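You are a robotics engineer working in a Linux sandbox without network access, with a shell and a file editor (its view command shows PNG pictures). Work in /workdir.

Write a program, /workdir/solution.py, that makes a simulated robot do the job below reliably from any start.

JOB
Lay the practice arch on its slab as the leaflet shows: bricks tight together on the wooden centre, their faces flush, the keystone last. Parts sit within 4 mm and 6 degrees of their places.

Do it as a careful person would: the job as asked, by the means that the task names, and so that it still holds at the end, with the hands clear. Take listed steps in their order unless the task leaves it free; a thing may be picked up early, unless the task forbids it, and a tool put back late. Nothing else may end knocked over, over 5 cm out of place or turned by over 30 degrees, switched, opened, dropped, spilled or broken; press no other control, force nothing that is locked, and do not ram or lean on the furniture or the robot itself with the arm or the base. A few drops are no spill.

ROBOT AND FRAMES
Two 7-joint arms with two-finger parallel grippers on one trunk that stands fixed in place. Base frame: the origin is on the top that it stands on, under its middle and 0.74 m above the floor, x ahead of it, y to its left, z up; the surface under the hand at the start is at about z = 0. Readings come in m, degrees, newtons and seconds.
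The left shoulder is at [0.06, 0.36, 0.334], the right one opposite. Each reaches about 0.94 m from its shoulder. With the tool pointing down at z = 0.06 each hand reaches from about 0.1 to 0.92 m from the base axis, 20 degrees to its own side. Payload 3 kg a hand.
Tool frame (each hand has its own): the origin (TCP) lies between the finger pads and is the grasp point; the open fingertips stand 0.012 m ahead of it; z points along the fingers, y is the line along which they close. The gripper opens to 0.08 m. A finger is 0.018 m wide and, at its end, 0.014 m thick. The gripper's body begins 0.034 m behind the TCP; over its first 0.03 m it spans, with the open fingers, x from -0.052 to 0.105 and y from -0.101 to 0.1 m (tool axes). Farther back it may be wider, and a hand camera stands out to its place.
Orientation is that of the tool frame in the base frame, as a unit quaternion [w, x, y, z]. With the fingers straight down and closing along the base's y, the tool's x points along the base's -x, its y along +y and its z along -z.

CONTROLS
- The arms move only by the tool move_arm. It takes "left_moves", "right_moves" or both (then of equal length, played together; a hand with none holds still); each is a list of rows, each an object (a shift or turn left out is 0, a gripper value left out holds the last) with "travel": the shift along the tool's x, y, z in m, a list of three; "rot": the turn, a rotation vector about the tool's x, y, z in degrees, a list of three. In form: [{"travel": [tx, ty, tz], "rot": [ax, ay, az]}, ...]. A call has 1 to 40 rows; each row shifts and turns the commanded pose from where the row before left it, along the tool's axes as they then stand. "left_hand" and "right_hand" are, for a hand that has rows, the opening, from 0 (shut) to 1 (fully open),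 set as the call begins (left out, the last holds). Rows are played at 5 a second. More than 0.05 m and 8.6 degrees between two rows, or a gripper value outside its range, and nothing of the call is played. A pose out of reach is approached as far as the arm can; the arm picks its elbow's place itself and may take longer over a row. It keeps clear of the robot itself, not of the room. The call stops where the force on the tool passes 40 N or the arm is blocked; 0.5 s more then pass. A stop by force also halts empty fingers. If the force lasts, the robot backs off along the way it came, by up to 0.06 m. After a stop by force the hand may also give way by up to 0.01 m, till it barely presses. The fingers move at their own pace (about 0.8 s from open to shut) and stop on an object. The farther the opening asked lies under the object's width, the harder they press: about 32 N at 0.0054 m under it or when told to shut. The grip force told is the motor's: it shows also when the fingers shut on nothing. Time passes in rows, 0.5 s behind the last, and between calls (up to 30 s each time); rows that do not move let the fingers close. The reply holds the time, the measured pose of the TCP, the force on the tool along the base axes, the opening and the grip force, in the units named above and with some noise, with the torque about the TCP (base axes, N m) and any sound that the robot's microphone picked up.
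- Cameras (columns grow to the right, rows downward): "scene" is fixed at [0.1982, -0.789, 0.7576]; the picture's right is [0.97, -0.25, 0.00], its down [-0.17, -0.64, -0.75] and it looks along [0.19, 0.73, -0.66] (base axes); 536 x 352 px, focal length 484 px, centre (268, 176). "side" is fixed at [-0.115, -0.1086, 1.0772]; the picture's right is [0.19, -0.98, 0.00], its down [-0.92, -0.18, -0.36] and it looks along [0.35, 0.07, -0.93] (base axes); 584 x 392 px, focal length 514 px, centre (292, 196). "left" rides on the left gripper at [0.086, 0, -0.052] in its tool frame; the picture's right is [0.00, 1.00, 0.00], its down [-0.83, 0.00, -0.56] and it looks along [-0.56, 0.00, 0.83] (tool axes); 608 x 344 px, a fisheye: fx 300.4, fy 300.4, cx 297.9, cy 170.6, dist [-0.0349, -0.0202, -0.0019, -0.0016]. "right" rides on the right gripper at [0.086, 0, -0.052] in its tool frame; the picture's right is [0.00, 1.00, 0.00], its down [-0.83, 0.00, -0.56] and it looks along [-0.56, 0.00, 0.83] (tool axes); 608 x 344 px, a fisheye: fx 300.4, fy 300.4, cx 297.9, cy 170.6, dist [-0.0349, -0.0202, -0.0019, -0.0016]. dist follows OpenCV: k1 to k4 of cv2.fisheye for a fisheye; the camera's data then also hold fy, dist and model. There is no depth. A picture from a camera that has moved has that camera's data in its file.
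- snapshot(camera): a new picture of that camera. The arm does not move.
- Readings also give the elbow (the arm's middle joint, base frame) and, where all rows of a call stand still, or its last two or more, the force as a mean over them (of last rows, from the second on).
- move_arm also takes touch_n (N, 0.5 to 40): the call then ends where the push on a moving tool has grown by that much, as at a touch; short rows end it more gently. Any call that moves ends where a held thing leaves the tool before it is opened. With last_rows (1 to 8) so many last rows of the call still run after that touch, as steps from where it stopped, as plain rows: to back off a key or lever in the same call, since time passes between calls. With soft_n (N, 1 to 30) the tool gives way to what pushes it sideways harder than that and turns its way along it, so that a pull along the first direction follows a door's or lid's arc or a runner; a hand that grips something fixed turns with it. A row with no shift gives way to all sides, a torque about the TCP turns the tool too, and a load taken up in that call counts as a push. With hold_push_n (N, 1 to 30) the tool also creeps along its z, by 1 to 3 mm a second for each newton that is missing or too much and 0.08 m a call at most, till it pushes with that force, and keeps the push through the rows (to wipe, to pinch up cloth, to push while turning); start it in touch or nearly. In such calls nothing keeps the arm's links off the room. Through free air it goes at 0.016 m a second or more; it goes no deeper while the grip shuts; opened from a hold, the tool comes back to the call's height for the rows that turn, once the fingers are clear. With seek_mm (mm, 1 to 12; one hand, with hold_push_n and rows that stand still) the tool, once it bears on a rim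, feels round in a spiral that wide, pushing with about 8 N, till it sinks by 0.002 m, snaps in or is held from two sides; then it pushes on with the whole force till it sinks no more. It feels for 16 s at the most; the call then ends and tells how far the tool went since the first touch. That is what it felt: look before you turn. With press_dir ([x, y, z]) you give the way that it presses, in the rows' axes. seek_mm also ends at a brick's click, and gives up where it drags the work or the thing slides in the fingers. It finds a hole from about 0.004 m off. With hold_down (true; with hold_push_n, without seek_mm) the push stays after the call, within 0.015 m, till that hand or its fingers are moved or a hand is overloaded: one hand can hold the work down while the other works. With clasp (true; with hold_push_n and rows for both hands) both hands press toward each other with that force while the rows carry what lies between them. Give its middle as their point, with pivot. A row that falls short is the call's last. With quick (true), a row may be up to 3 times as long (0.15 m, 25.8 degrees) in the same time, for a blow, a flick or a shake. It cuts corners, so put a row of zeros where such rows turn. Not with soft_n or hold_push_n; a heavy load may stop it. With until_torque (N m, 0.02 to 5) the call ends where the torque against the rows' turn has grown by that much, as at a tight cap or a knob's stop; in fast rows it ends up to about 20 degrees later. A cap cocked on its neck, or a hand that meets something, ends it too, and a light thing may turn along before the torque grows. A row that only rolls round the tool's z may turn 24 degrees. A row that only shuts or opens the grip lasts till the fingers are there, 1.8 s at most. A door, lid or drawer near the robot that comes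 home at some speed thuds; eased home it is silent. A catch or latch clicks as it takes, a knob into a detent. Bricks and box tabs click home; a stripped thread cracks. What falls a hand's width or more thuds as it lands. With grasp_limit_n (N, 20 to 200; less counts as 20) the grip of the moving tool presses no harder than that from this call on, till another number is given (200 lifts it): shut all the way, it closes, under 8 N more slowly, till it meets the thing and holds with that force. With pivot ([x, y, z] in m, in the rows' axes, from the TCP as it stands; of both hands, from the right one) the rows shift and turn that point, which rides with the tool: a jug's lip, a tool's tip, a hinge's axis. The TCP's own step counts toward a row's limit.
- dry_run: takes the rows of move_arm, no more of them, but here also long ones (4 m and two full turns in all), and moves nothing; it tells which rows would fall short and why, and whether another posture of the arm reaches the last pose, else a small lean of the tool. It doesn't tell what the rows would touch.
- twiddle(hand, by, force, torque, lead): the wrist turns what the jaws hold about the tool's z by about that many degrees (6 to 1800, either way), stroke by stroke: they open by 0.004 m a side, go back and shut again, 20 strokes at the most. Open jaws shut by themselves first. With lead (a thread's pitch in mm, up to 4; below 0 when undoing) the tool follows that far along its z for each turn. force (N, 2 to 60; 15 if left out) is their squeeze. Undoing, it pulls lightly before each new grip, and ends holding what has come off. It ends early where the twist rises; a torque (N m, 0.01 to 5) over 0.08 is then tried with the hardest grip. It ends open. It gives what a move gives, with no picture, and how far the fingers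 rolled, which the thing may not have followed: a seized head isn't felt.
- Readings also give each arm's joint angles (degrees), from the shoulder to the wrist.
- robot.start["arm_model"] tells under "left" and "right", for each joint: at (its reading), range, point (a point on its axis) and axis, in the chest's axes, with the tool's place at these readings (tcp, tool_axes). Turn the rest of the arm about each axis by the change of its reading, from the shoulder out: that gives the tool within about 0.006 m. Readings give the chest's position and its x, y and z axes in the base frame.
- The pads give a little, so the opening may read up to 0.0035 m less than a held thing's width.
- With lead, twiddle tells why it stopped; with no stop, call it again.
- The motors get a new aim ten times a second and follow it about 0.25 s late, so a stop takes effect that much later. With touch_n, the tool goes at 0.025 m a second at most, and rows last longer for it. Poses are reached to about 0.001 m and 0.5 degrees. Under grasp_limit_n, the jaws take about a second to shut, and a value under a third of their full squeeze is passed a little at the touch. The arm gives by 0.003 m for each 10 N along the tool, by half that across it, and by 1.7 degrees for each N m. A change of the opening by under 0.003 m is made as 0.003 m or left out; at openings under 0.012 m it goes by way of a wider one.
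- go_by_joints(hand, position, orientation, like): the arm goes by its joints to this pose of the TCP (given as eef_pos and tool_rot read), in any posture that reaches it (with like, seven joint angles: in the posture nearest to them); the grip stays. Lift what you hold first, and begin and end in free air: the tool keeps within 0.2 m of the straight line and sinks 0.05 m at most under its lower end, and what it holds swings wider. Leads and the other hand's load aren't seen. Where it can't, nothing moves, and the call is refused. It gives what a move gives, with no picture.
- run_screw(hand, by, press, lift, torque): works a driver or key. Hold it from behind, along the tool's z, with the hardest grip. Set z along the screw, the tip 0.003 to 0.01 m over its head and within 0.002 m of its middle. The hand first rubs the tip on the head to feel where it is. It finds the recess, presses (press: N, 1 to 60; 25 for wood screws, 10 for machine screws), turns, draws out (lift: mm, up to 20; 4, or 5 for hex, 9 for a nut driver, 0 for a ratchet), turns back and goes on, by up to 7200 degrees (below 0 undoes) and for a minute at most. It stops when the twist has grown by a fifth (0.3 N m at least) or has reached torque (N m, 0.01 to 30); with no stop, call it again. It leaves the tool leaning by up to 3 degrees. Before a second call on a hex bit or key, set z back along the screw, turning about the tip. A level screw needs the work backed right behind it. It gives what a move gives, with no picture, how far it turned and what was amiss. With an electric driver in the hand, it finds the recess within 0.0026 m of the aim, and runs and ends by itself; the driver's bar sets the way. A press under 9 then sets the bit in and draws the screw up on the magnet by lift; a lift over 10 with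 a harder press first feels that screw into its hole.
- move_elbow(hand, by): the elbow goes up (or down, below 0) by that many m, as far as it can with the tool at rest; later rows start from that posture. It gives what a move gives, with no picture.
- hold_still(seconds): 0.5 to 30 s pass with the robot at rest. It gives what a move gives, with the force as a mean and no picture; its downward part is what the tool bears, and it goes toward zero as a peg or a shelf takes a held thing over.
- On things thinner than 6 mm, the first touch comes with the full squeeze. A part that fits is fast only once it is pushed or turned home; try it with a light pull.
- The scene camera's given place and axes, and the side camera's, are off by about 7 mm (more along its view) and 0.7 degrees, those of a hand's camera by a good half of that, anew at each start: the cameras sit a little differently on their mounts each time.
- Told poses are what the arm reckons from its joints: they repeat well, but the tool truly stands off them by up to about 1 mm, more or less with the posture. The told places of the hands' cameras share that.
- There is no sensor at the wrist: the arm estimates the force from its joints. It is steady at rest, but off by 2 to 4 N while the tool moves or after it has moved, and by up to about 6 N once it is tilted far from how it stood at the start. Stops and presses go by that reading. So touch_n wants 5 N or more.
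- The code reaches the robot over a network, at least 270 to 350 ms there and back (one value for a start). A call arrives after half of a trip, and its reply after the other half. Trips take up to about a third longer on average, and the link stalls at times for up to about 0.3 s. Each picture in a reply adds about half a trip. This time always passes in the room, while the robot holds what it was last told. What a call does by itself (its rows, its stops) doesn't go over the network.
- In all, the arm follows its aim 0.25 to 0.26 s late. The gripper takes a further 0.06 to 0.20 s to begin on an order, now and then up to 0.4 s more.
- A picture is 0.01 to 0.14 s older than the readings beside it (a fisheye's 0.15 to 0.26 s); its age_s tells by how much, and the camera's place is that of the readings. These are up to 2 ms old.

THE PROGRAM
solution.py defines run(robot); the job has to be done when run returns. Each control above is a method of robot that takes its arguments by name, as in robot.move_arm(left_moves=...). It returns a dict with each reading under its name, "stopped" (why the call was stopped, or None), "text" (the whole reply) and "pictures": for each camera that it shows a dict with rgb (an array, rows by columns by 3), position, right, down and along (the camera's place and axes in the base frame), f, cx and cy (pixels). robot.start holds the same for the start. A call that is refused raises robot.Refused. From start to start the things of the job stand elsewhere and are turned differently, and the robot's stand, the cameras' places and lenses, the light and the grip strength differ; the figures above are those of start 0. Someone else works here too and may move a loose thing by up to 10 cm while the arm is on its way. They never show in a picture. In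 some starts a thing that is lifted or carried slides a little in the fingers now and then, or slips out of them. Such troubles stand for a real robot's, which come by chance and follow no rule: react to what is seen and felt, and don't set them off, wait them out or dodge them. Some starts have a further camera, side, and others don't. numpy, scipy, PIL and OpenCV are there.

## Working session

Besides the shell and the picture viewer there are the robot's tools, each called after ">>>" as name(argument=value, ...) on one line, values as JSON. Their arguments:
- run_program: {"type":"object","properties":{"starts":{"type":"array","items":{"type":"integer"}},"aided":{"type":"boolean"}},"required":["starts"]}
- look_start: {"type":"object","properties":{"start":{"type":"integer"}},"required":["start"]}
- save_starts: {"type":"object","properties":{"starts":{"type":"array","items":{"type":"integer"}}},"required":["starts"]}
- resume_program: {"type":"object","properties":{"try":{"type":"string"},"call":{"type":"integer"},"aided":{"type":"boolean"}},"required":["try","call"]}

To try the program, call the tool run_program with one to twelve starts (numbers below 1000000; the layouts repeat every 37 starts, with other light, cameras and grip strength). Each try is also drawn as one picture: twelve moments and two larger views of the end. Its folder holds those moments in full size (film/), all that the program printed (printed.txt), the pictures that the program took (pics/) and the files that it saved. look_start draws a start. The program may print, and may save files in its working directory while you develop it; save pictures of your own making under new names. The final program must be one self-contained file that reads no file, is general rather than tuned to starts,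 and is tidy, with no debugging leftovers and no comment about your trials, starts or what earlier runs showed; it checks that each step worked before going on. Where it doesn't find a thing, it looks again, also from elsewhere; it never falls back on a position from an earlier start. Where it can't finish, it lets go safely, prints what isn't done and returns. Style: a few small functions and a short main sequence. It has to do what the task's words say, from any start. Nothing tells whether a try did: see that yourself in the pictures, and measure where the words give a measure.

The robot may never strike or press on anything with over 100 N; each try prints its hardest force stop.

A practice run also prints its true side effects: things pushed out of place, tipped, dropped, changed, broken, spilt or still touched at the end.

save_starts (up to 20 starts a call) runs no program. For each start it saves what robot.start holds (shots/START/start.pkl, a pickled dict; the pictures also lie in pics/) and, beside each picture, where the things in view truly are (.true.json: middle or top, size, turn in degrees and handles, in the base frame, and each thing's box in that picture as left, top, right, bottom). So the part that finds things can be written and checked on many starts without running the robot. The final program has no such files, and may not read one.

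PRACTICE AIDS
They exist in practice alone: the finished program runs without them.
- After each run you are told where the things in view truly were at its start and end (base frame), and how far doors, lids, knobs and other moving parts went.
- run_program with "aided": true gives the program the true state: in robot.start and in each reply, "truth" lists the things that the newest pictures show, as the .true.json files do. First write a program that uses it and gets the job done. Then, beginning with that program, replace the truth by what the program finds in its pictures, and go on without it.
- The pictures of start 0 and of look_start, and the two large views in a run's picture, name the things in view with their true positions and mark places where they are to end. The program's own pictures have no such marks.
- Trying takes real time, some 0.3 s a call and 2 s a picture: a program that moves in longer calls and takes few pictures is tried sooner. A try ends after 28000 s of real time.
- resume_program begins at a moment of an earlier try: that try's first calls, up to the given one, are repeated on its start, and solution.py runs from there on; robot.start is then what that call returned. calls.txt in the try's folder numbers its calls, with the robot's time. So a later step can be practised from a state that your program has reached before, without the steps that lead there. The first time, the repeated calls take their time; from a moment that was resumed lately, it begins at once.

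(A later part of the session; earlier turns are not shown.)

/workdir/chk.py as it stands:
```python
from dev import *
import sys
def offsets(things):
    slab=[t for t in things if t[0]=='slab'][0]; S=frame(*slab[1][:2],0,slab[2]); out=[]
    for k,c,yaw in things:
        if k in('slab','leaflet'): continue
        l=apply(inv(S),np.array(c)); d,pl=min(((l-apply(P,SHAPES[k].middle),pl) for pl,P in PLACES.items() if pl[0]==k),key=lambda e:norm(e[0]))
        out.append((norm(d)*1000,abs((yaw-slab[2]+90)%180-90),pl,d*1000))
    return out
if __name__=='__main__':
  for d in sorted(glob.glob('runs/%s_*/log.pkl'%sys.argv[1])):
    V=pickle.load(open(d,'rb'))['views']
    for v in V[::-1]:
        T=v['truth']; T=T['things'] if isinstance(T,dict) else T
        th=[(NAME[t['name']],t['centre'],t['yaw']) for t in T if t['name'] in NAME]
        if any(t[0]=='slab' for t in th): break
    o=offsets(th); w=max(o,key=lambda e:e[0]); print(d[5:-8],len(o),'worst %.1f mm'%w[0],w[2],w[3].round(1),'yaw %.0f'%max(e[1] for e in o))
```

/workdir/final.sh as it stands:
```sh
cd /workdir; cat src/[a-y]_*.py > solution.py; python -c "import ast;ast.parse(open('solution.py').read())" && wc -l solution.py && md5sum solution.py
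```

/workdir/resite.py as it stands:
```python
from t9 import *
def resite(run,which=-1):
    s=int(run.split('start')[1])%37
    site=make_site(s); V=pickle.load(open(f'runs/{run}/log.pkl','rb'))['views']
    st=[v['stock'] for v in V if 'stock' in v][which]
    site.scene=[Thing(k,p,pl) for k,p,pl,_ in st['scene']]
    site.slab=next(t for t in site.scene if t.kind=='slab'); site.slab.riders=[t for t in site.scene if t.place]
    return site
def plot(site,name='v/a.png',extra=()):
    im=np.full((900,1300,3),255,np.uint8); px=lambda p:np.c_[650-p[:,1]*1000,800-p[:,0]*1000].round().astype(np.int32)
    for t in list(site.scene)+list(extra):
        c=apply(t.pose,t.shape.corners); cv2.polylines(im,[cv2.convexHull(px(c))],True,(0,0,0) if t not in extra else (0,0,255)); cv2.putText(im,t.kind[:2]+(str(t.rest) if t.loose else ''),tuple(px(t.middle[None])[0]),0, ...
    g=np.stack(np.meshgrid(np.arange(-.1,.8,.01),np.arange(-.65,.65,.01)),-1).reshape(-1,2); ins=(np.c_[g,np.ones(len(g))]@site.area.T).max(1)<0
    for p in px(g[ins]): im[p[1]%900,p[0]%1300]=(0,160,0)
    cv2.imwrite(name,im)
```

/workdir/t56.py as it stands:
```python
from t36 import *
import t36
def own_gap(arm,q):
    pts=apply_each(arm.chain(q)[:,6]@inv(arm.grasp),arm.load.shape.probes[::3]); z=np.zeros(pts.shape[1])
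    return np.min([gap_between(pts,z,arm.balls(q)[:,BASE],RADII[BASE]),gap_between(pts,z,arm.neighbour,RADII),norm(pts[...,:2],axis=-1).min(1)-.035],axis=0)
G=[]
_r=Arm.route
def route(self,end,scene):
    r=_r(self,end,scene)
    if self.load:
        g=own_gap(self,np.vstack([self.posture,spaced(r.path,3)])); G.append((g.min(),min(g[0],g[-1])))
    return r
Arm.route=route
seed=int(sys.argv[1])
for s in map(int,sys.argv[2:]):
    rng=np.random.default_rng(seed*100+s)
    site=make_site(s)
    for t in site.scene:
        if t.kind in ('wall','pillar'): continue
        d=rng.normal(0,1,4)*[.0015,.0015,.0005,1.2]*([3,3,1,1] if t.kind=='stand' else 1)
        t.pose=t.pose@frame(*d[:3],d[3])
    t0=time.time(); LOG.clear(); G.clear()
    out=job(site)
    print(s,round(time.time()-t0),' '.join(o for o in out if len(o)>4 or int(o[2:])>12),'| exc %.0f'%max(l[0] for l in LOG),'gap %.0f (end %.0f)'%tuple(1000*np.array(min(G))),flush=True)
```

```bash
cd /workdir; export OMP_NUM_THREADS=1; cat t40.py; (timeout 200 python t56.py 2 32 34 > o1.txt 2>&1 &) ; timeout 200 python t56.py 3 36 22 > o2.txt 2>&1; sleep 3; cat o1.txt o2.txt; python t55.py 2>&1 | sed -n 16,45p
```

```text
from t36 import *
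from resite import plot
import resource,signal
def dropped(seed):
    rng=np.random.default_rng(seed); site=make_site(int(rng.integers(37))); n=int(rng.integers(12)); places=list(PLACES)
    for pl in places[:n]:
        c=[t for t in site.scene if t.kind==pl[0] and not t.place]
        if not c: return None
        t=c[rng.integers(len(c))]; t.pose,t.place=site.slab.pose@PLACES[pl],pl; site.slab.riders.append(t)
    kind=places[n][0]; c=[t for t in site.scene if t.kind==kind and not t.place]
    if not c: return None
    part=c[rng.integers(len(c))]; others=[t for t in site.scene if t is not part]
    for _ in range(200):
        a=rng.random(); p=(part.middle*a+site.slab.middle*(1-a))[:2]+rng.normal(0,.04,2); rest=RESTS[kind][rng.integers(len(RESTS[kind]))]
        pose=frame(*p,0,rng.uniform(0,360))@rest
        if clearance(part.shape,pose,others)<.001: continue
        d=frame(yaw=rng.uniform(0,360))[:2,0]*.004
        for k in range(int(rng.exponential(.09)/.004)):
            if clearance(part.shape,frame(*d)@pose,others)<0:
                if rng.random()<.5:   # settles flat against the obstacle
                    best=max((frame(*pose[:2,3],0,y)@frame(*-pose[:2,3])@pose for y in range(-45,46,3)),key=lambda q:clearance(part.shape,q,others)); pose=best
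                    for _ in range(8):
                        if clearance(part.shape,frame(*d)@pose,others)>0: pose=frame(*d)@pose
                break
            pose=frame(*d)@pose
        part.pose=pose; break
    return site,part,places[n]
def solve(site,part):
    out=[]
    while len(out)<9 and not part.place:
        places=[pl for st in STEPS for pl in st if pl[0]==part.kind and pl not in site.laid][:1] if 0 else site.next_step()[1]
        p=next(plans_for(site,[part],places),None)
        if p is None: out.append('**NONE**'); break
        out.append(describe(p))
        try: walk(site,p)
        except Trouble as e: out[-1]+='!!'+str(e); continue
        p.part.pose,p.part.place=p.goal,p.place
    return out
if __name__=='__main__':
  for seed in map(int,sys.argv[1:]):
    r=dropped(seed)
    if not r: continue
    site,part,pl=r; t0=time.time(); m=part.middle; rest=part.rest; room=clearance(part.shape,part.pose,[t for t in site.scene if t is not part])
    out=solve(site,part); print(seed,'OK ' if part.place else 'BAD',part.kind,m[:2],'r%d'%rest,'room %.0f'%(room*1000),'%.0fs'%(time.time()-t0),resource.getrusage(0).ru_maxrss//1000,' '.join(out),flush=True)
32 32 cL5s8 kR10s15 | exc 1 gap 31 (end 32)
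34 21 cL4s8 pL14s15 | exc 2 gap 37 (end 43)
36 32 bR6s8 bR12s15 bL18s15t35 | exc 5 gap 22 (end 90)
22 48 cR4s8 pL14s8 [pL8t40 y r0>0] pR12s15 [bR4 x r0>0] [sL14s8t41 y r0>0] sL19t64 bR8s8 | exc 7 gap 20 (end 43)
from [-11.  63.  60. 166. -66.  63.  60.]
excess 4.1
   [-58.  84. 109. 171. -16.  98.  56.] [0.03 0.22 0.27] load gap 28 ball 0
   [ 13.  23.  52. 133. -13.  71.  42.] [0.21 0.01 0.12] load gap 34 ball 6
   [ 10. -32.   6. 141.  34.  64. -50.] [0.43 0.17 0.42] load gap 248 ball 1
   [ 69. -26. -45. 142.  35.  57. -60.] [0.42 0.1  0.36] load gap 286 ball 7
   [  66.  -18.  -52.  159.  -25.   35. -112.] [0.42 0.24 0.17] load gap 271 ball 7
excess 6.2
   [-54.  77. 117. 168. -22.  94.  58.] [0.05 0.19 0.25] load gap 28 ball 0
   [  6.  26.  52. 145.  -6.  75.  61.] [0.14 0.12 0.1 ] load gap 37 ball 4
   [  18.  -22.   13.  107.    1.   58. -112.] [0.5  0.07 0.66] load gap 149 ball 1
   [  47.  -38.  -12.  120.  -15.   58. -112.] [0.46 0.15 0.66] load gap 386 ball 14
   [  66.  -18.  -52.  159.  -25.   35. -112.] [0.42 0.24 0.17] load gap 278 ball 7
direct to reported [ 28.  28.  31.  34.  39.  43.  45.  49.  54.  61.  63.  65.  63.  53.  45.  39.  35.  23.  14.   8.   6.   8.  15.  26.  40.  54.  68.  80.  92. 104.] [0 0 0 0 0 1 1 1 1 1 2 3 3 4 4 4 5 5 5 5 5 5 5 5 5 5 5 5 5 5]
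from [  5.  40.  57. 169. -44.  42.  45.]
excess 6.3
   [-33.  43. 100. 173. -30.  62.  42.] [0.02 0.19 0.12] load gap 28 ball 0
   [ 60. -10.   0. 130.   0.  60.  42.] [ 0.3  -0.06  0.33] load gap 50 ball 1
   [  13.  -10.    0.  130.    0.   60. -112.] [0.54 0.25 0.33] load gap 363 ball 6
   [  66.  -18.  -52.  159.  -25.   35. -112.] [0.42 0.24 0.17] load gap 278 ball 7
excess 6.3
   [-33.  43. 100. 173. -30.  62.  42.] [0.02 0.19 0.12] load gap 28 ball 0
   [ 60. -10.   0. 130.   0.  60.  42.] [ 0.3  -0.06  0.33] load gap 50 ball 1
   [  13.  -10.    0.  130.    0.   60. -112.] [0.54 0.25 0.33] load gap 363 ball 6
   [  66.  -18.  -52.  159.  -25.   35. -112.] [0.42 0.24 0.17] load gap 278 ball 7
direct to reported [ 28.  30.  34.  39.  44.  49.  52.  56.  62.  68.  70.  72.  68.  59.  51.  45.  39.  27.  18.  13.  12.  17.  26.  36.  48.  59.  71.  82.  93. 104.] [0 0 0 0 0 1 1 1 1 1 2 3 4 4 4 4 5 5 5 5 5 5 5 5 5 5 5 5 5 5]
[[-0.04  0.93 -0.36  0.21]
 [ 0.28  0.35  0.89  0.3 ]
 [ 0.96 -0.06 -0.28  0.45]
 [ 0.    0.    0.    1.  ]]
```

```bash
cd /workdir; export OMP_NUM_THREADS=1; (timeout 560 python t40.py $(seq 2000 2150) > o1.txt 2>&1 &) ; timeout 560 python t40.py $(seq 3000 3150) > o2.txt 2>&1; sleep 2; cat o1.txt o2.txt | grep -c OK; cat o1.txt o2.txt | grep -v "OK"; cat o1.txt o2.txt | grep PUSH | cut -c1-170
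```

```text
157
2013 BAD skewback [0.15 0.36] r3 room 1 5s 188 **NONE**
2020 BAD brick [-0.1  -0.02] r3 room 30 111s 188 [bR14s8t60 x r3>2]!!no route [bR18s15t60 x r3>2]!!no route [bR19s8t41 y r3>1]!!no route [bL20s15t40 y r3>1]!!no route [bL5t40 y r3>3]!!no route [bR8s8t41 y r3>3]!!no route [bR11t60 y r3>3]!!no route [bR9s8t41 y r3>3]!!no route [bL14t50 y r3>3]!!no route
2023 BAD pier [0.6  0.28] r0 room 1 4s 188 **NONE**
2032 BAD brick [ 0.11 -0.27] r0 room 3 21s 205 **NONE**
3020 BAD brick [0.21 0.32] r0 room 25 34s 205 **NONE**
3041 OK  skewback [0.35 0.18] r2 room 0 20s 205 [PUSH sR2 [-0.14 -0.  ]] [sR0 y r2>2] [sR18s8 y r2>1] [sR18s15 y r1>0] sR3
3070 OK  skewback [ 0.44 -0.05] r0 room 1 10s 205 [PUSH sL3 [ 0.01 -0.08]] sR11s15
```

```bash
cd /workdir; sh final.sh; rm -rf src_v11; cp -r src src_v11; cp solution.py final_v11.py; python -c "import solution"; awk 'length>120' solution.py | wc -l; diff final_v10.py solution.py; python -m pyflakes solution.py 2>&1 | head
```

```text
1591 solution.py
522c0b544b12c4cf9769fe88c0c5ee28  solution.py
0
167c167,168
<     "pillar": Shape([np.vstack([ring(0, 72, 0, 12), ring(0, 72, 400, 12)])], spacing=0.04),
---
>     "pillar": Shape([np.vstack([ring(0, 72, 0, 12), ring(0, 72, 400, 12)]),
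>                      np.vstack([block(-150, 25, -88, 88, 0, 12), block(-110, 0, -40, 40, 12, 130)])], spacing=0.04),
796,797c797,799
<         """A cost for how near the arm, with its hand and load, comes to things in these postures."""
<         centres, radii = self.balls(postures)[:, LOWER_ARM], RADII[LOWER_ARM]
---
>         """A cost for how near the arm and its load come to things in these postures, and the load to the robot."""
>         balls = self.balls(postures)
>         centres, radii, gaps = balls[:, LOWER_ARM], RADII[LOWER_ARM], []
799,801c801,806
<             points = apply(inv(self.grasp), self.load.shape.probes[::5])
<             centres = np.hstack([centres, apply_each(self.chain(postures)[:, 6], points)])
<             radii = np.r_[radii, np.zeros(len(points))]
---
>             points = apply_each(self.chain(postures)[:, 6] @ inv(self.grasp), self.load.shape.probes[::5])
>             sizes = np.zeros(points.shape[1])
>             centres, radii = np.hstack([centres, points]), np.r_[radii, sizes]
>             gaps = [gap_between(points, sizes, balls[:, BASE], RADII[BASE]),
>                     gap_between(points, sizes, self.neighbour, RADII), norm(points[..., :2], axis=-1).min(1) - 0.035]
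>         gap = np.min([gap_to([t for t in scene if t is not self.load], centres, radii), *gaps], axis=0)
805c810
<         return low + behind + tightness(gap_to([t for t in scene if t is not self.load], centres, radii) - 0.005, 0.04)
---
>         return low + behind + tightness(gap - 0.005, 0.04)
python3.13: No module named pyflakes
```

>>> run_program(starts=[188,191,195,197,200,206,207,211,214,215,217,218])

```text
start 188: the program ran to its end; ended at 1440 s after 737 calls; force stops 0; side effects: none; picture: runs/033_start188/film.png
truly, at the start (base frame, m): arch slab middle [0.349, -0.433, 0.045], turned -91.0 degrees; arch centre middle [0.472, -0.532, 0.034], turned 97.0 degrees; pier brick middle [0.471, -0.177, 0.017], turned 150.0 degrees; skewback middle [0.321, -0.123, 0.019], turned -69.0 degrees; pier brick middle [0.101, -0.693, 0.017], turned -108.0 degrees; skewback middle [0.437, -0.68, 0.019], turned 15.0 degrees; arch brick middle [0.191, -0.27, 0.028], turned 69.0 degrees; arch brick middle [0.208, -0.409, 0.028], turned 149.0 degrees; arch brick middle [0.138, -0.156, 0.028], turned 23.0 degrees; arch brick middle [0.216, -0.649, 0.028], turned 177.0 degrees; arch brick middle [0.325, -0.836, 0.028], turned 47.0 degrees; arch brick middle [0.14, -0.506, 0.028], turned 160.0 degrees; keystone middle [0.412, -0.762, 0.036], turned 164.0 degrees; filling collar middle [0.377, 0.01, 0.01], turned 0.0 degrees; wing nut middle [0.372, 0.105, 0.012], turned -10.0 degrees; mould wall middle [0.467, 0.19, 0.025], turned 92.0 degrees
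truly, at the end (base frame, m): arch slab middle [0.349, -0.433, 0.045], turned -91.0 degrees; arch centre middle [0.35, -0.433, 0.061], turned -91.0 degrees; pier brick middle [0.351, -0.312, 0.044], turned 89.0 degrees; skewback middle [0.351, -0.312, 0.08], turned 88.0 degrees; pier brick middle [0.348, -0.555, 0.044], turned -91.0 degrees; skewback middle [0.348, -0.555, 0.08], turned -91.0 degrees; arch brick middle [0.351, -0.371, 0.107], turned -92.0 degrees; arch brick middle [0.35, -0.466, 0.118], turned 89.0 degrees; arch brick middle [0.351, -0.344, 0.091], turned -92.0 degrees; arch brick middle [0.349, -0.496, 0.107], turned -91.0 degrees; arch brick middle [0.348, -0.523, 0.09], turned 89.0 degrees; arch brick middle [0.349, -0.402, 0.118], turned 90.0 degrees; keystone middle [0.349, -0.434, 0.13], turned 90.0 degrees; leaflet middle [0.625, -0.459, 0.133], turned -90.0 degrees; mould wall middle [0.459, 0.44, 0.025], turned -88.0 degrees; cell cover middle [0.464, 0.615, 0.02], turned -93.0 degrees
the centre has slipped from the fingers
the centre has slipped from the fingers
the centre is not seen in the fingers
the pier has slipped from the fingers
the pier has slipped from the fingers
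The arch is laid.

start 191: the program ran to its end; ended at 894 s after 524 calls; force stops 0; side effects: none; picture: runs/033_start191/film.png
truly, at the start (base frame, m): arch slab middle [0.349, -0.006, 0.045], turned -85.0 degrees; arch centre middle [0.469, -0.036, 0.034], turned -91.0 degrees; pier brick middle [0.519, 0.296, 0.017], turned 4.0 degrees; skewback middle [0.201, 0.047, 0.019], turned 56.0 degrees; pier brick middle [0.41, -0.274, 0.017], turned 88.0 degrees; skewback middle [0.273, -0.232, 0.019], turned 6.0 degrees; arch brick middle [0.468, 0.087, 0.028], turned -94.0 degrees; arch brick middle [0.185, 0.195, 0.028], turned 32.0 degrees; arch brick middle [0.437, 0.26, 0.028], turned 164.0 degrees; arch brick middle [0.504, -0.381, 0.028], turned 88.0 degrees; arch brick middle [0.311, -0.366, 0.028], turned -130.0 degrees; arch brick middle [0.157, -0.249, 0.028], turned 109.0 degrees; keystone middle [0.52, -0.281, 0.036], turned -135.0 degrees; leaflet middle [0.625, 0.022, 0.133], turned -94.0 degrees
truly, at the end (base frame, m): arch slab middle [0.349, -0.006, 0.045], turned -85.0 degrees; arch centre middle [0.349, -0.006, 0.061], turned -84.0 degrees; pier brick middle [0.36, -0.127, 0.044], turned -84.0 degrees; skewback middle [0.337, 0.115, 0.08], turned 95.0 degrees; pier brick middle [0.337, 0.115, 0.044], turned 95.0 degrees; skewback middle [0.359, -0.126, 0.08], turned -84.0 degrees; arch brick middle [0.354, -0.068, 0.108], turned -84.0 degrees; arch brick middle [0.351, -0.038, 0.118], turned 96.0 degrees; arch brick middle [0.34, 0.083, 0.09], turned 95.0 degrees; arch brick middle [0.342, 0.056, 0.107], turned 95.0 degrees; arch brick middle [0.357, -0.095, 0.091], turned -84.0 degrees; arch brick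 middle [0.344, 0.026, 0.118], turned -85.0 degrees; keystone middle [0.348, -0.006, 0.13], turned -84.0 degrees; mould wall middle [0.467, 0.59, 0.025], turned 92.0 degrees; leaflet middle [0.641, 0.715, 0.133], turned -90.0 degrees; wing nut middle [0.372, 0.505, 0.012], turned -10.0 degrees
The arch is laid.

start 195: the program ran to its end; ended at 861 s after 505 calls; force stops 0; side effects: none; picture: runs/033_start195/film.png
truly, at the start (base frame, m): arch slab middle [0.361, -0.046, 0.045], turned -85.0 degrees; arch centre middle [0.486, -0.037, 0.034], turned -84.0 degrees; pier brick middle [0.473, 0.19, 0.017], turned 151.0 degrees; skewback middle [0.362, 0.256, 0.019], turned 64.0 degrees; pier brick middle [0.072, -0.098, 0.017], turned 114.0 degrees; skewback middle [0.492, -0.201, 0.019], turned 112.0 degrees; arch brick middle [0.189, -0.135, 0.028], turned 160.0 degrees; arch brick middle [0.23, 0.186, 0.028], turned -46.0 degrees; arch brick middle [0.194, 0.269, 0.028], turned -98.0 degrees; arch brick middle [0.164, -0.226, 0.028], turned -125.0 degrees; arch brick middle [0.184, 0.03, 0.028], turned -167.0 degrees; arch brick middle [0.478, -0.394, 0.028], turned -156.0 degrees; keystone middle [0.3, -0.322, 0.036], turned 9.0 degrees; leaflet middle [0.648, -0.004, 0.133], turned -89.0 degrees
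truly, at the end (base frame, m): arch slab middle [0.361, -0.046, 0.045], turned -85.0 degrees; arch centre middle [0.362, -0.046, 0.061], turned -85.0 degrees; pier brick middle [0.351, 0.076, 0.044], turned 95.0 degrees; skewback middle [0.352, 0.074, 0.08], turned 95.0 degrees; pier brick middle [0.372, -0.166, 0.044], turned -85.0 degrees; skewback middle [0.372, -0.166, 0.08], turned -85.0 degrees; arch brick middle [0.369, -0.135, 0.091], turned -85.0 degrees; arch brick middle [0.365, -0.077, 0.118], turned -86.0 degrees; arch brick middle [0.359, -0.014, 0.118], turned -85.0 degrees; arch brick middle [0.366, -0.108, 0.108], turned -85.0 degrees; arch brick middle [0.355, 0.043, 0.091], turned 95.0 degrees; arch brick middle [0.356, 0.016, 0.108], turned 95.0 degrees; keystone middle [0.362, -0.046, 0.13], turned 94.0 degrees; mould wall middle [0.467, 0.59, 0.025], turned 92.0 degrees; leaflet middle [0.641, 0.715, 0.133], turned -90.0 degrees; wing nut middle [0.372, 0.505, 0.012], turned -10.0 degrees
the pier does not sit right
The arch is laid.

start 197: the program ran to its end; ended at 871 s after 506 calls; force stops 0; side effects: none; picture: runs/033_start197/film.png
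truly, at the start (base frame, m): arch slab middle [0.356, 0.001, 0.045], turned -93.0 degrees; arch centre middle [0.481, -0.068, 0.034], turned 104.0 degrees; pier brick middle [0.495, 0.184, 0.017], turned 95.0 degrees; skewback middle [0.394, 0.234, 0.019], turned 165.0 degrees; pier brick middle [0.519, -0.384, 0.017], turned 97.0 degrees; skewback middle [0.281, -0.382, 0.019], turned -18.0 degrees; arch brick middle [0.208, -0.111, 0.028], turned 145.0 degrees; arch brick middle [0.243, 0.13, 0.028], turned 48.0 degrees; arch brick middle [0.168, 0.221, 0.028], turned -20.0 degrees; arch brick middle [0.284, -0.264, 0.028], turned 98.0 degrees; arch brick middle [0.243, -0.005, 0.028], turned -41.0 degrees; arch brick middle [0.111, -0.136, 0.028], turned 131.0 degrees; keystone middle [0.493, -0.231, 0.036], turned 4.0 degrees; leaflet middle [0.642, -0.021, 0.133], turned -91.0 degrees
truly, at the end (base frame, m): arch slab middle [0.356, 0.001, 0.045], turned -93.0 degrees; arch centre middle [0.356, 0.001, 0.061], turned 87.0 degrees; pier brick middle [0.362, 0.121, 0.044], turned 88.0 degrees; skewback middle [0.351, -0.12, 0.08], turned -93.0 degrees; pier brick middle [0.351, -0.12, 0.044], turned -93.0 degrees; skewback middle [0.361, 0.123, 0.08], turned 87.0 degrees; arch brick middle [0.352, -0.062, 0.108], turned -93.0 degrees; arch brick middle [0.358, 0.032, 0.118], turned 88.0 degrees; arch brick middle [0.36, 0.09, 0.09], turned -93.0 degrees; arch brick middle [0.352, -0.089, 0.09], turned 87.0 degrees; arch brick middle [0.355, -0.032, 0.118], turned -93.0 degrees; arch brick middle [0.358, 0.063, 0.107], turned -93.0 degrees; keystone middle [0.355, 0.0, 0.13], turned -92.0 degrees; mould wall middle [0.467, 0.59, 0.025], turned 91.0 degrees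; leaflet middle [0.641, 0.715, 0.133], turned -90.0 degrees; wing nut middle [0.372, 0.505, 0.012], turned -10.0 degrees
The arch is laid.

start 200: the program ran to its end; ended at 1575 s after 846 calls; force stops 0; side effects: none; picture: runs/033_start200/film.png
truly, at the start (base frame, m): arch slab middle [0.357, -0.015, 0.045], turned -92.0 degrees; arch centre middle [0.479, 0.039, 0.034], turned -94.0 degrees; pier brick middle [0.447, 0.317, 0.017], turned -18.0 degrees; skewback middle [0.317, 0.266, 0.019], turned 3.0 degrees; pier brick middle [0.408, -0.259, 0.017], turned -105.0 degrees; skewback middle [0.18, -0.04, 0.019], turned -118.0 degrees; arch brick middle [0.212, 0.087, 0.028], turned 89.0 degrees; arch brick middle [0.166, -0.163, 0.028], turned 144.0 degrees; arch brick middle [0.09, 0.16, 0.028], turned -32.0 degrees; arch brick middle [0.303, -0.273, 0.028], turned 109.0 degrees; arch brick middle [0.167, -0.249, 0.028], turned 91.0 degrees; arch brick middle [0.333, -0.372, 0.028], turned 116.0 degrees; keystone middle [0.5, -0.207, 0.036], turned -81.0 degrees; leaflet middle [0.64, 0.057, 0.133], turned -91.0 degrees
truly, at the end (base frame, m): arch slab middle [0.357, -0.015, 0.045], turned -92.0 degrees; arch centre middle [0.356, -0.015, 0.061], turned -92.0 degrees; pier brick middle [0.352, -0.137, 0.044], turned -92.0 degrees; skewback middle [0.36, 0.106, 0.08], turned 88.0 degrees; pier brick middle [0.36, 0.106, 0.044], turned 88.0 degrees; skewback middle [0.352, -0.137, 0.08], turned -92.0 degrees; arch brick middle [0.36, 0.074, 0.09], turned -92.0 degrees; arch brick middle [0.359, 0.047, 0.108], turned -92.0 degrees; arch brick middle [0.357, 0.017, 0.118], turned 88.0 degrees; arch brick middle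 [0.353, -0.105, 0.09], turned 88.0 degrees; arch brick middle [0.355, -0.047, 0.118], turned 88.0 degrees; arch brick middle [0.354, -0.078, 0.107], turned 88.0 degrees; keystone middle [0.356, -0.015, 0.13], turned -92.0 degrees; mould wall middle [0.467, 0.59, 0.025], turned 92.0 degrees; leaflet middle [0.641, 0.715, 0.133], turned -90.0 degrees; wing nut middle [0.372, 0.505, 0.012], turned -10.0 degrees
the skewback has slipped from the fingers
the brick has slipped from the fingers
the left arm finds no way
the brick has slipped from the fingers
the keystone has slipped from the fingers
the keystone has slipped from the fingers
The arch is laid.

start 206: the program ran to its end; ended at 1030 s after 566 calls; force stops 0; side effects: none; picture: runs/033_start206/film.png
truly, at the start (base frame, m): arch slab middle [0.374, 0.057, 0.045], turned -92.0 degrees; arch centre middle [0.172, -0.008, 0.034], turned 32.0 degrees; pier brick middle [0.383, 0.298, 0.017], turned 90.0 degrees; skewback middle [0.154, 0.2, 0.019], turned 130.0 degrees; pier brick middle [0.209, -0.302, 0.017], turned -113.0 degrees; skewback middle [0.363, -0.249, 0.019], turned -48.0 degrees; arch brick middle [0.253, 0.162, 0.028], turned -157.0 degrees; arch brick middle [0.472, 0.279, 0.028], turned -117.0 degrees; arch brick middle [0.194, 0.35, 0.028], turned -10.0 degrees; arch brick middle [0.474, -0.167, 0.028], turned -18.0 degrees; arch brick middle [0.27, -0.165, 0.028], turned -89.0 degrees; arch brick middle [0.319, -0.336, 0.028], turned -4.0 degrees; keystone middle [0.457, -0.278, 0.036], turned -70.0 degrees; leaflet middle [0.636, 0.067, 0.133], turned -90.0 degrees; filling collar middle [0.377, 0.46, 0.01], turned 0.0 degrees
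truly, at the end (base frame, m): arch slab middle [0.374, 0.057, 0.045], turned -92.0 degrees; arch centre middle [0.374, 0.059, 0.061], turned 89.0 degrees; pier brick middle [0.371, -0.063, 0.044], turned -92.0 degrees; skewback middle [0.377, 0.179, 0.08], turned 89.0 degrees; pier brick middle [0.377, 0.179, 0.044], turned 89.0 degrees; skewback middle [0.37, -0.064, 0.08], turned -91.0 degrees; arch brick middle [0.376, 0.148, 0.091], turned -91.0 degrees; arch brick middle [0.376, 0.121, 0.108], turned -91.0 degrees; arch brick middle [0.375, 0.089, 0.119], turned -91.0 degrees; arch brick middle [0.373, 0.026, 0.118], turned 88.0 degrees; arch brick middle [0.371, -0.004, 0.107], turned -92.0 degrees; arch brick middle [0.371, -0.031, 0.09], turned 88.0 degrees; keystone middle [0.374, 0.058, 0.13], turned -91.0 degrees; mould wall middle [0.467, 0.64, 0.025], turned 91.0 degrees; wing nut middle [0.372, 0.555, 0.012], turned -10.0 degrees; filling collar middle [0.377, 0.46, 0.01], turned 0.0 degrees
the skewback is no longer where it was
The arch is laid.

start 207: the program ran to its end; ended at 1418 s after 749 calls; force stops 0; side effects: none; picture: runs/033_start207/film.png
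truly, at the start (base frame, m): arch slab middle [0.314, 0.178, 0.045], turned -88.0 degrees; arch centre middle [0.427, 0.117, 0.034], turned -90.0 degrees; pier brick middle [0.259, 0.454, 0.017], turned 92.0 degrees; skewback middle [-0.005, 0.225, 0.019], turned -72.0 degrees; pier brick middle [0.308, -0.088, 0.017], turned 134.0 degrees; skewback middle [0.267, -0.208, 0.019], turned -98.0 degrees; arch brick middle [0.097, 0.17, 0.028], turned 34.0 degrees; arch brick middle [0.18, 0.144, 0.028], turned 45.0 degrees; arch brick middle [0.2, 0.244, 0.028], turned 140.0 degrees; arch brick middle [0.426, -0.2, 0.028], turned 90.0 degrees; arch brick middle [0.079, 0.066, 0.028], turned -163.0 degrees; arch brick middle [0.178, -0.127, 0.028], turned 0.0 degrees; keystone middle [0.408, -0.044, 0.036], turned -97.0 degrees; leaflet middle [0.567, 0.152, 0.133], turned -89.0 degrees; filling collar middle [0.327, 0.56, 0.01], turned 0.0 degrees
truly, at the end (base frame, m): arch slab middle [0.314, 0.178, 0.045], turned -88.0 degrees; arch centre middle [0.315, 0.179, 0.061], turned -87.0 degrees; pier brick middle [0.309, 0.299, 0.044], turned 92.0 degrees; skewback middle [0.31, 0.299, 0.08], turned 92.0 degrees; pier brick middle [0.318, 0.057, 0.044], turned -88.0 degrees; skewback middle [0.318, 0.057, 0.08], turned -88.0 degrees; arch brick middle [0.317, 0.116, 0.107], turned -88.0 degrees; arch brick middle [0.312, 0.24, 0.108], turned -88.0 degrees; arch brick middle [0.316, 0.147, 0.118], turned 92.0 degrees; arch brick middle [0.311, 0.267, 0.091], turned 92.0 degrees; arch brick middle [0.313, 0.21, 0.118], turned 92.0 degrees; arch brick middle [0.318, 0.089, 0.09], turned 92.0 degrees; keystone middle [0.315, 0.179, 0.13], turned -88.0 degrees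; filling collar middle [0.325, 0.558, 0.01], turned 0.0 degrees; mould wall middle [0.417, 0.74, 0.025], turned 91.0 degrees; wing nut middle [0.322, 0.655, 0.012], turned -10.0 degrees
the hand did not get to the skewback
the brick is no longer where it was
The arch is laid.

start 211: the program ran to its end; ended at 930 s after 521 calls; force stops 0; side effects: none; picture: runs/033_start211/film.png
truly, at the start (base frame, m): arch slab middle [0.348, -0.006, 0.045], turned -88.0 degrees; arch centre middle [0.469, -0.016, 0.034], turned -94.0 degrees; pier brick middle [0.225, 0.04, 0.017], turned 165.0 degrees; skewback middle [0.225, 0.233, 0.019], turned -160.0 degrees; pier brick middle [0.458, -0.338, 0.017], turned -62.0 degrees; skewback middle [0.482, -0.235, 0.019], turned -162.0 degrees; arch brick middle [0.162, -0.044, 0.028], turned 166.0 degrees; arch brick middle [0.49, 0.111, 0.028], turned -94.0 degrees; arch brick middle [0.497, 0.268, 0.028], turned -174.0 degrees; arch brick middle [0.135, -0.229, 0.028], turned 21.0 degrees; arch brick middle [0.23, -0.198, 0.028], turned -139.0 degrees; arch brick middle [0.233, -0.407, 0.028], turned -125.0 degrees; keystone middle [0.504, -0.157, 0.036], turned 153.0 degrees; leaflet middle [0.646, -0.029, 0.133], turned -90.0 degrees
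truly, at the end (base frame, m): arch slab middle [0.348, -0.006, 0.045], turned -88.0 degrees; arch centre middle [0.348, -0.006, 0.061], turned -88.0 degrees; pier brick middle [0.353, -0.127, 0.044], turned -88.0 degrees; skewback middle [0.343, 0.115, 0.08], turned 92.0 degrees; pier brick middle [0.342, 0.116, 0.044], turned 92.0 degrees; skewback middle [0.353, -0.127, 0.08], turned -88.0 degrees; arch brick middle [0.351, -0.095, 0.09], turned -88.0 degrees; arch brick middle [0.345, 0.056, 0.107], turned -88.0 degrees; arch brick middle [0.344, 0.083, 0.09], turned -88.0 degrees; arch brick middle [0.349, -0.038, 0.118], turned 92.0 degrees; arch brick middle [0.35, -0.068, 0.107], turned 92.0 degrees; arch brick middle [0.346, 0.026, 0.118], turned 92.0 degrees; keystone middle [0.347, -0.007, 0.13], turned 92.0 degrees; mould wall middle [0.467, 0.59, 0.025], turned 92.0 degrees; leaflet middle [0.641, 0.715, 0.133], turned -90.0 degrees; wing nut middle [0.372, 0.505, 0.012], turned -10.0 degrees
The arch is laid.

start 214: the program ran to its end; ended at 910 s after 527 calls; force stops 0; side effects: none; picture: runs/033_start214/film.png
truly, at the start (base frame, m): arch slab middle [0.344, -0.153, 0.045], turned -86.0 degrees; arch centre middle [0.467, -0.076, 0.034], turned 101.0 degrees; pier brick middle [0.587, 0.124, 0.017], turned 167.0 degrees; skewback middle [0.344, 0.165, 0.019], turned 144.0 degrees; pier brick middle [0.272, -0.429, 0.017], turned -132.0 degrees; skewback middle [0.496, -0.484, 0.019], turned 67.0 degrees; arch brick middle [0.192, -0.081, 0.028], turned -174.0 degrees; arch brick middle [0.19, 0.046, 0.028], turned 106.0 degrees; arch brick middle [0.179, 0.245, 0.028], turned -131.0 degrees; arch brick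 middle [0.158, -0.155, 0.028], turned 176.0 degrees; arch brick middle [0.459, -0.392, 0.028], turned -65.0 degrees; arch brick middle [0.358, -0.461, 0.028], turned -82.0 degrees; keystone middle [0.46, 0.06, 0.036], turned -148.0 degrees; leaflet middle [0.63, -0.163, 0.133], turned -90.0 degrees; filling collar middle [0.377, 0.31, 0.01], turned 0.0 degrees; mould wall middle [0.467, 0.49, 0.025], turned 91.0 degrees
truly, at the end (base frame, m): arch slab middle [0.344, -0.153, 0.045], turned -86.0 degrees; arch centre middle [0.344, -0.153, 0.061], turned 94.0 degrees; pier brick middle [0.335, -0.032, 0.044], turned 94.0 degrees; skewback middle [0.335, -0.033, 0.08], turned 93.0 degrees; pier brick middle [0.353, -0.274, 0.044], turned -86.0 degrees; skewback middle [0.354, -0.274, 0.08], turned -86.0 degrees; arch brick middle [0.349, -0.215, 0.107], turned 94.0 degrees; arch brick middle [0.338, -0.064, 0.09], turned -87.0 degrees; arch brick middle [0.347, -0.185, 0.118], turned 94.0 degrees; arch brick middle [0.351, -0.242, 0.09], turned -86.0 degrees; arch brick middle [0.34, -0.091, 0.108], turned -86.0 degrees; arch brick middle [0.342, -0.121, 0.118], turned -86.0 degrees; keystone middle [0.344, -0.153, 0.13], turned -85.0 degrees; leaflet middle [0.641, 0.615, 0.133], turned -90.0 degrees; mould wall middle [0.467, 0.49, 0.025], turned 91.0 degrees; mould plate middle [0.352, 0.615, 0.049], turned -90.0 degrees
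The arch is laid.

start 215: the program ran to its end; ended at 910 s after 519 calls; force stops 0; side effects: none; picture: runs/033_start215/film.png
truly, at the start (base frame, m): arch slab middle [0.386, 0.009, 0.045], turned -90.0 degrees; arch centre middle [0.487, 0.096, 0.034], turned -88.0 degrees; pier brick middle [0.457, 0.279, 0.017], turned -52.0 degrees; skewback middle [0.361, 0.359, 0.019], turned 0.0 degrees; pier brick middle [0.473, -0.322, 0.017], turned -74.0 degrees; skewback middle [0.395, -0.254, 0.019], turned 98.0 degrees; arch brick middle [0.258, -0.112, 0.028], turned 118.0 degrees; arch brick middle [0.225, 0.071, 0.028], turned 142.0 degrees; arch brick middle [0.204, 0.226, 0.028], turned -137.0 degrees; arch brick middle [0.117, 0.033, 0.028], turned 78.0 degrees; arch brick middle [0.265, -0.207, 0.028], turned -2.0 degrees; arch brick middle [0.15, -0.05, 0.028], turned -15.0 degrees; keystone middle [0.244, -0.018, 0.036], turned 87.0 degrees; leaflet middle [0.645, 0.005, 0.133], turned -90.0 degrees; filling collar middle [0.377, 0.46, 0.01], turned 0.0 degrees; wing nut middle [0.372, 0.555, 0.012], turned -10.0 degrees
truly, at the end (base frame, m): arch slab middle [0.386, 0.009, 0.045], turned -90.0 degrees; arch centre middle [0.387, 0.008, 0.061], turned -90.0 degrees; pier brick middle [0.386, -0.112, 0.044], turned -90.0 degrees; skewback middle [0.387, 0.13, 0.08], turned 90.0 degrees; pier brick middle [0.386, 0.131, 0.044], turned 90.0 degrees; skewback middle [0.386, -0.112, 0.08], turned -90.0 degrees; arch brick middle [0.386, 0.041, 0.118], turned -90.0 degrees; arch brick middle [0.386, 0.098, 0.09], turned 90.0 degrees; arch brick middle [0.386, -0.024, 0.118], turned -90.0 degrees; arch brick middle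 [0.386, 0.071, 0.107], turned -90.0 degrees; arch brick middle [0.387, -0.081, 0.091], turned 90.0 degrees; arch brick middle [0.386, -0.054, 0.108], turned 90.0 degrees; keystone middle [0.386, 0.008, 0.13], turned 90.0 degrees; mould wall middle [0.467, 0.64, 0.025], turned 92.0 degrees; wing nut middle [0.372, 0.555, 0.012], turned -10.0 degrees; filling collar middle [0.377, 0.46, 0.01], turned 0.0 degrees
The arch is laid.

start 217: the program ran to its end; ended at 980 s after 553 calls; force stops 0; side effects: none; picture: runs/033_start217/film.png
truly, at the start (base frame, m): arch slab middle [0.368, 0.018, 0.045], turned 91.0 degrees; arch centre middle [0.492, -0.048, 0.034], turned -92.0 degrees; pier brick middle [0.5, 0.253, 0.017], turned -67.0 degrees; skewback middle [0.345, 0.271, 0.019], turned -119.0 degrees; pier brick middle [0.327, -0.434, 0.017], turned -178.0 degrees; skewback middle [0.277, -0.233, 0.019], turned 60.0 degrees; arch brick middle [0.196, -0.123, 0.028], turned 53.0 degrees; arch brick middle [0.094, 0.006, 0.028], turned 156.0 degrees; arch brick middle [0.106, 0.191, 0.028], turned 125.0 degrees; arch brick middle [0.204, 0.061, 0.028], turned -52.0 degrees; arch brick middle [0.269, -0.346, 0.028], turned -57.0 degrees; arch brick middle [0.068, -0.142, 0.028], turned -121.0 degrees; keystone middle [0.495, 0.102, 0.036], turned -112.0 degrees; leaflet middle [0.641, -0.025, 0.133], turned -90.0 degrees; filling collar middle [0.377, 0.41, 0.01], turned 0.0 degrees; wing nut middle [0.372, 0.505, 0.012], turned -10.0 degrees
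truly, at the end (base frame, m): arch slab middle [0.368, 0.018, 0.045], turned 91.0 degrees; arch centre middle [0.368, 0.019, 0.061], turned -90.0 degrees; pier brick middle [0.369, -0.103, 0.044], turned -89.0 degrees; skewback middle [0.366, 0.14, 0.08], turned 91.0 degrees; pier brick middle [0.366, 0.14, 0.044], turned 91.0 degrees; skewback middle [0.369, -0.102, 0.08], turned -89.0 degrees; arch brick middle [0.367, -0.07, 0.09], turned 91.0 degrees; arch brick middle [0.368, -0.043, 0.107], turned -90.0 degrees; arch brick middle [0.367, 0.082, 0.108], turned 91.0 degrees; arch brick middle [0.366, 0.108, 0.091], turned -89.0 degrees; arch brick middle [0.367, 0.051, 0.118], turned -90.0 degrees; arch brick middle [0.367, -0.012, 0.118], turned -90.0 degrees; keystone middle [0.367, 0.02, 0.13], turned -90.0 degrees; mould wall middle [0.467, 0.59, 0.025], turned 92.0 degrees; leaflet middle [0.641, 0.715, 0.133], turned -90.0 degrees; wing nut middle [0.372, 0.505, 0.012], turned -10.0 degrees
the brick is no longer where it was
The arch is laid.

start 218: the program ran to its end; ended at 1057 s after 590 calls; force stops 0; side effects: none; picture: runs/033_start218/film.png
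truly, at the start (base frame, m): arch slab middle [0.373, -0.155, 0.045], turned -91.0 degrees; arch centre middle [0.474, -0.125, 0.034], turned -88.0 degrees; pier brick middle [0.459, 0.167, 0.017], turned 94.0 degrees; skewback middle [0.24, 0.057, 0.019], turned 54.0 degrees; pier brick middle [0.53, -0.442, 0.017], turned 80.0 degrees; skewback middle [0.106, -0.201, 0.019], turned 49.0 degrees; arch brick middle [0.222, -0.124, 0.028], turned -92.0 degrees; arch brick middle [0.331, 0.12, 0.028], turned 4.0 degrees; arch brick middle [0.077, 0.06, 0.028], turned 116.0 degrees; arch brick middle [0.096, -0.097, 0.028], turned -132.0 degrees; arch brick middle [0.194, -0.226, 0.028], turned 136.0 degrees; arch brick middle [0.324, -0.515, 0.028], turned -120.0 degrees; keystone middle [0.35, -0.415, 0.036], turned -127.0 degrees; leaflet middle [0.62, -0.14, 0.133], turned -92.0 degrees
truly, at the end (base frame, m): arch slab middle [0.373, -0.155, 0.045], turned -91.0 degrees; arch centre middle [0.374, -0.154, 0.061], turned -91.0 degrees; pier brick middle [0.376, -0.033, 0.044], turned 89.0 degrees; skewback middle [0.376, -0.034, 0.08], turned 89.0 degrees; pier brick middle [0.371, -0.276, 0.044], turned -91.0 degrees; skewback middle [0.371, -0.276, 0.08], turned -91.0 degrees; arch brick middle [0.375, -0.065, 0.091], turned -91.0 degrees; arch brick middle [0.372, -0.244, 0.09], turned 89.0 degrees; arch brick middle [0.373, -0.187, 0.118], turned 89.0 degrees; arch brick middle [0.372, -0.217, 0.107], turned 89.0 degrees; arch brick middle [0.375, -0.122, 0.118], turned 89.0 degrees; arch brick middle [0.375, -0.092, 0.108], turned -91.0 degrees; keystone middle [0.375, -0.155, 0.13], turned -91.0 degrees; leaflet middle [0.641, 0.615, 0.133], turned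 -90.0 degrees; mould wall middle [0.467, 0.49, 0.025], turned 92.0 degrees; mould plate middle [0.352, 0.615, 0.049], turned -90.0 degrees
the brick has slipped from the fingers
the brick is not held as planned
The arch is laid.
```

```bash
cd /workdir; export OMP_NUM_THREADS=1; cat > t57.py <<'E'
from chk import *
D={
188:"349 -433 45 -91;350 -433 61 -91;351 -312 44 89;351 -312 80 88;348 -555 44 -91;348 -555 80 -91;351 -371 107 -92;350 -466 118 89;351 -344 91 -92;349 -496 107 -91;348 -523 90 89;349 -402 118 90;349 -434 130 90",
191:"349 -6 45 -85;349 -6 61 -84;360 -127 44 -84;337 115 80 95;337 115 44 95;359 -126 80 -84;354 -68 108 -84;351 -38 118 96;340 83 90 95;342 56 107 95;357 -95 91 -84;344 26 118 -85;348 -6 130 -84",
195:"361 -46 45 -85;362 -46 61 -85;351 76 44 95;352 74 80 95;372 -166 44 -85;372 -166 80 -85;369 -135 91 -85;365 -77 118 -86;359 -14 118 -85;366 -108 108 -85;355 43 91 95;356 16 108 95;362 -46 130 94",
197:"356 1 45 -93;356 1 61 87;362 121 44 88;351 -120 80 -93;351 -120 44 -93;361 123 80 87;352 -62 108 -93;358 32 118 88;360 90 90 -93;352 -89 90 87;355 -32 118 -93;358 63 107 -93;355 0 130 -92",
200:"357 -15 45 -92;356 -15 61 -92;352 -137 44 -92;360 106 80 88;360 106 44 88;352 -137 80 -92;360 74 90 -92;359 47 108 -92;357 17 118 88;353 -105 90 88;355 -47 118 88;354 -78 107 88;356 -15 130 -92",
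206:"374 57 45 -92;374 59 61 89;371 -63 44 -92;377 179 80 89;377 179 44 89;370 -64 80 -91;376 148 91 -91;376 121 108 -91;375 89 119 -91;373 26 118 88;371 -4 107 -92;371 -31 90 88;374 58 130 -91",
207:"314 178 45 -88;315 179 61 -87;309 299 44 92;310 299 80 92;318 57 44 -88;318 57 80 -88;317 116 107 -88;312 240 108 -88;316 147 118 92;311 267 91 92;313 210 118 92;318 89 90 92;315 179 130 -88",
211:"348 -6 45 -88;348 -6 61 -88;353 -127 44 -88;343 115 80 92;342 116 44 92;353 -127 80 -88;351 -95 90 -88;345 56 107 -88;344 83 90 -88;349 -38 118 92;350 -68 107 92;346 26 118 92;347 -7 130 92",
214:"344 -153 45 -86;344 -153 61 94;335 -32 44 94;335 -33 80 93;353 -274 44 -86;354 -274 80 -86;349 -215 107 94;338 -64 90 -87;347 -185 118 94;351 -242 90 -86;340 -91 108 -86;342 -121 118 -86;344 -153 130 -85",
215:"386 9 45 -90;387 8 61 -90;386 -112 44 -90;387 130 80 90;386 131 44 90;386 -112 80 -90;386 41 118 -90;386 98 90 90;386 -24 118 -90;386 71 107 -90;387 -81 91 90;386 -54 108 90;386 8 130 90",
217:"368 18 45 91;368 19 61 -90;369 -103 44 -89;366 140 80 91;366 140 44 91;369 -102 80 -89;367 -70 90 91;368 -43 107 -90;367 82 108 91;366 108 91 -89;367 51 118 -90;367 -12 118 -90;367 20 130 -90",
218:"373 -155 45 -91;374 -154 61 -91;376 -33 44 89;376 -34 80 89;371 -276 44 -91;371 -276 80 -91;375 -65 91 -91;372 -244 90 89;373 -187 118 89;372 -217 107 89;375 -122 118 89;375 -92 108 -91;375 -155 130 -91"}
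K=['slab','centre','pier','skewback','pier','skewback']+['brick']*6+['keystone']
for s,txt in D.items():
    rows=[list(map(float,r.split())) for r in txt.split(';')]
    o=offsets([(k,np.array(r[:3])/1000,r[3]) for k,r in zip(K,rows)]); w=max(o,key=lambda e:e[0])
    print(s,'places filled',len({e[2] for e in o}),'worst %.1f mm'%w[0],w[2],'worst turn %.0f'%max(e[1] for e in o))
ims=[cv2.imread(f'runs/033_start{s}/film.png')[600:,:640] for s in D]
cv2.imwrite('v/a.png',cv2.resize(np.vstack([np.hstack(ims[i:i+3]) for i in range(0,12,3)]),None,fx=.9,fy=.9,interpolation=cv2.INTER_AREA))
E
python t57.py; md5sum solution.py runs/033_start188/solution.py; grep -n "truth\|open(\|pickle\|imwrite" solution.py
```

```text
188 places filled 12 worst 2.0 mm ('brick', 1) worst turn 1
191 places filled 12 worst 2.3 mm ('brick', -1) worst turn 1
195 places filled 12 worst 1.9 mm ('brick', -3) worst turn 1
197 places filled 12 worst 1.8 mm ('skewback', -1) worst turn 1
200 places filled 12 worst 1.5 mm ('brick', 3) worst turn 0
206 places filled 12 worst 2.4 mm ('brick', -3) worst turn 1
207 places filled 12 worst 1.6 mm ('centre', 0) worst turn 1
211 places filled 12 worst 2.1 mm ('pier', -1) worst turn 0
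214 places filled 12 worst 1.6 mm ('skewback', 1) worst turn 1
215 places filled 12 worst 1.6 mm ('brick', 3) worst turn 0
217 places filled 12 worst 2.8 mm ('brick', -3) worst turn 1
218 places filled 12 worst 2.1 mm ('keystone', 0) worst turn 0
522c0b544b12c4cf9769fe88c0c5ee28  solution.py
522c0b544b12c4cf9769fe88c0c5ee28  runs/033_start188/solution.py
```

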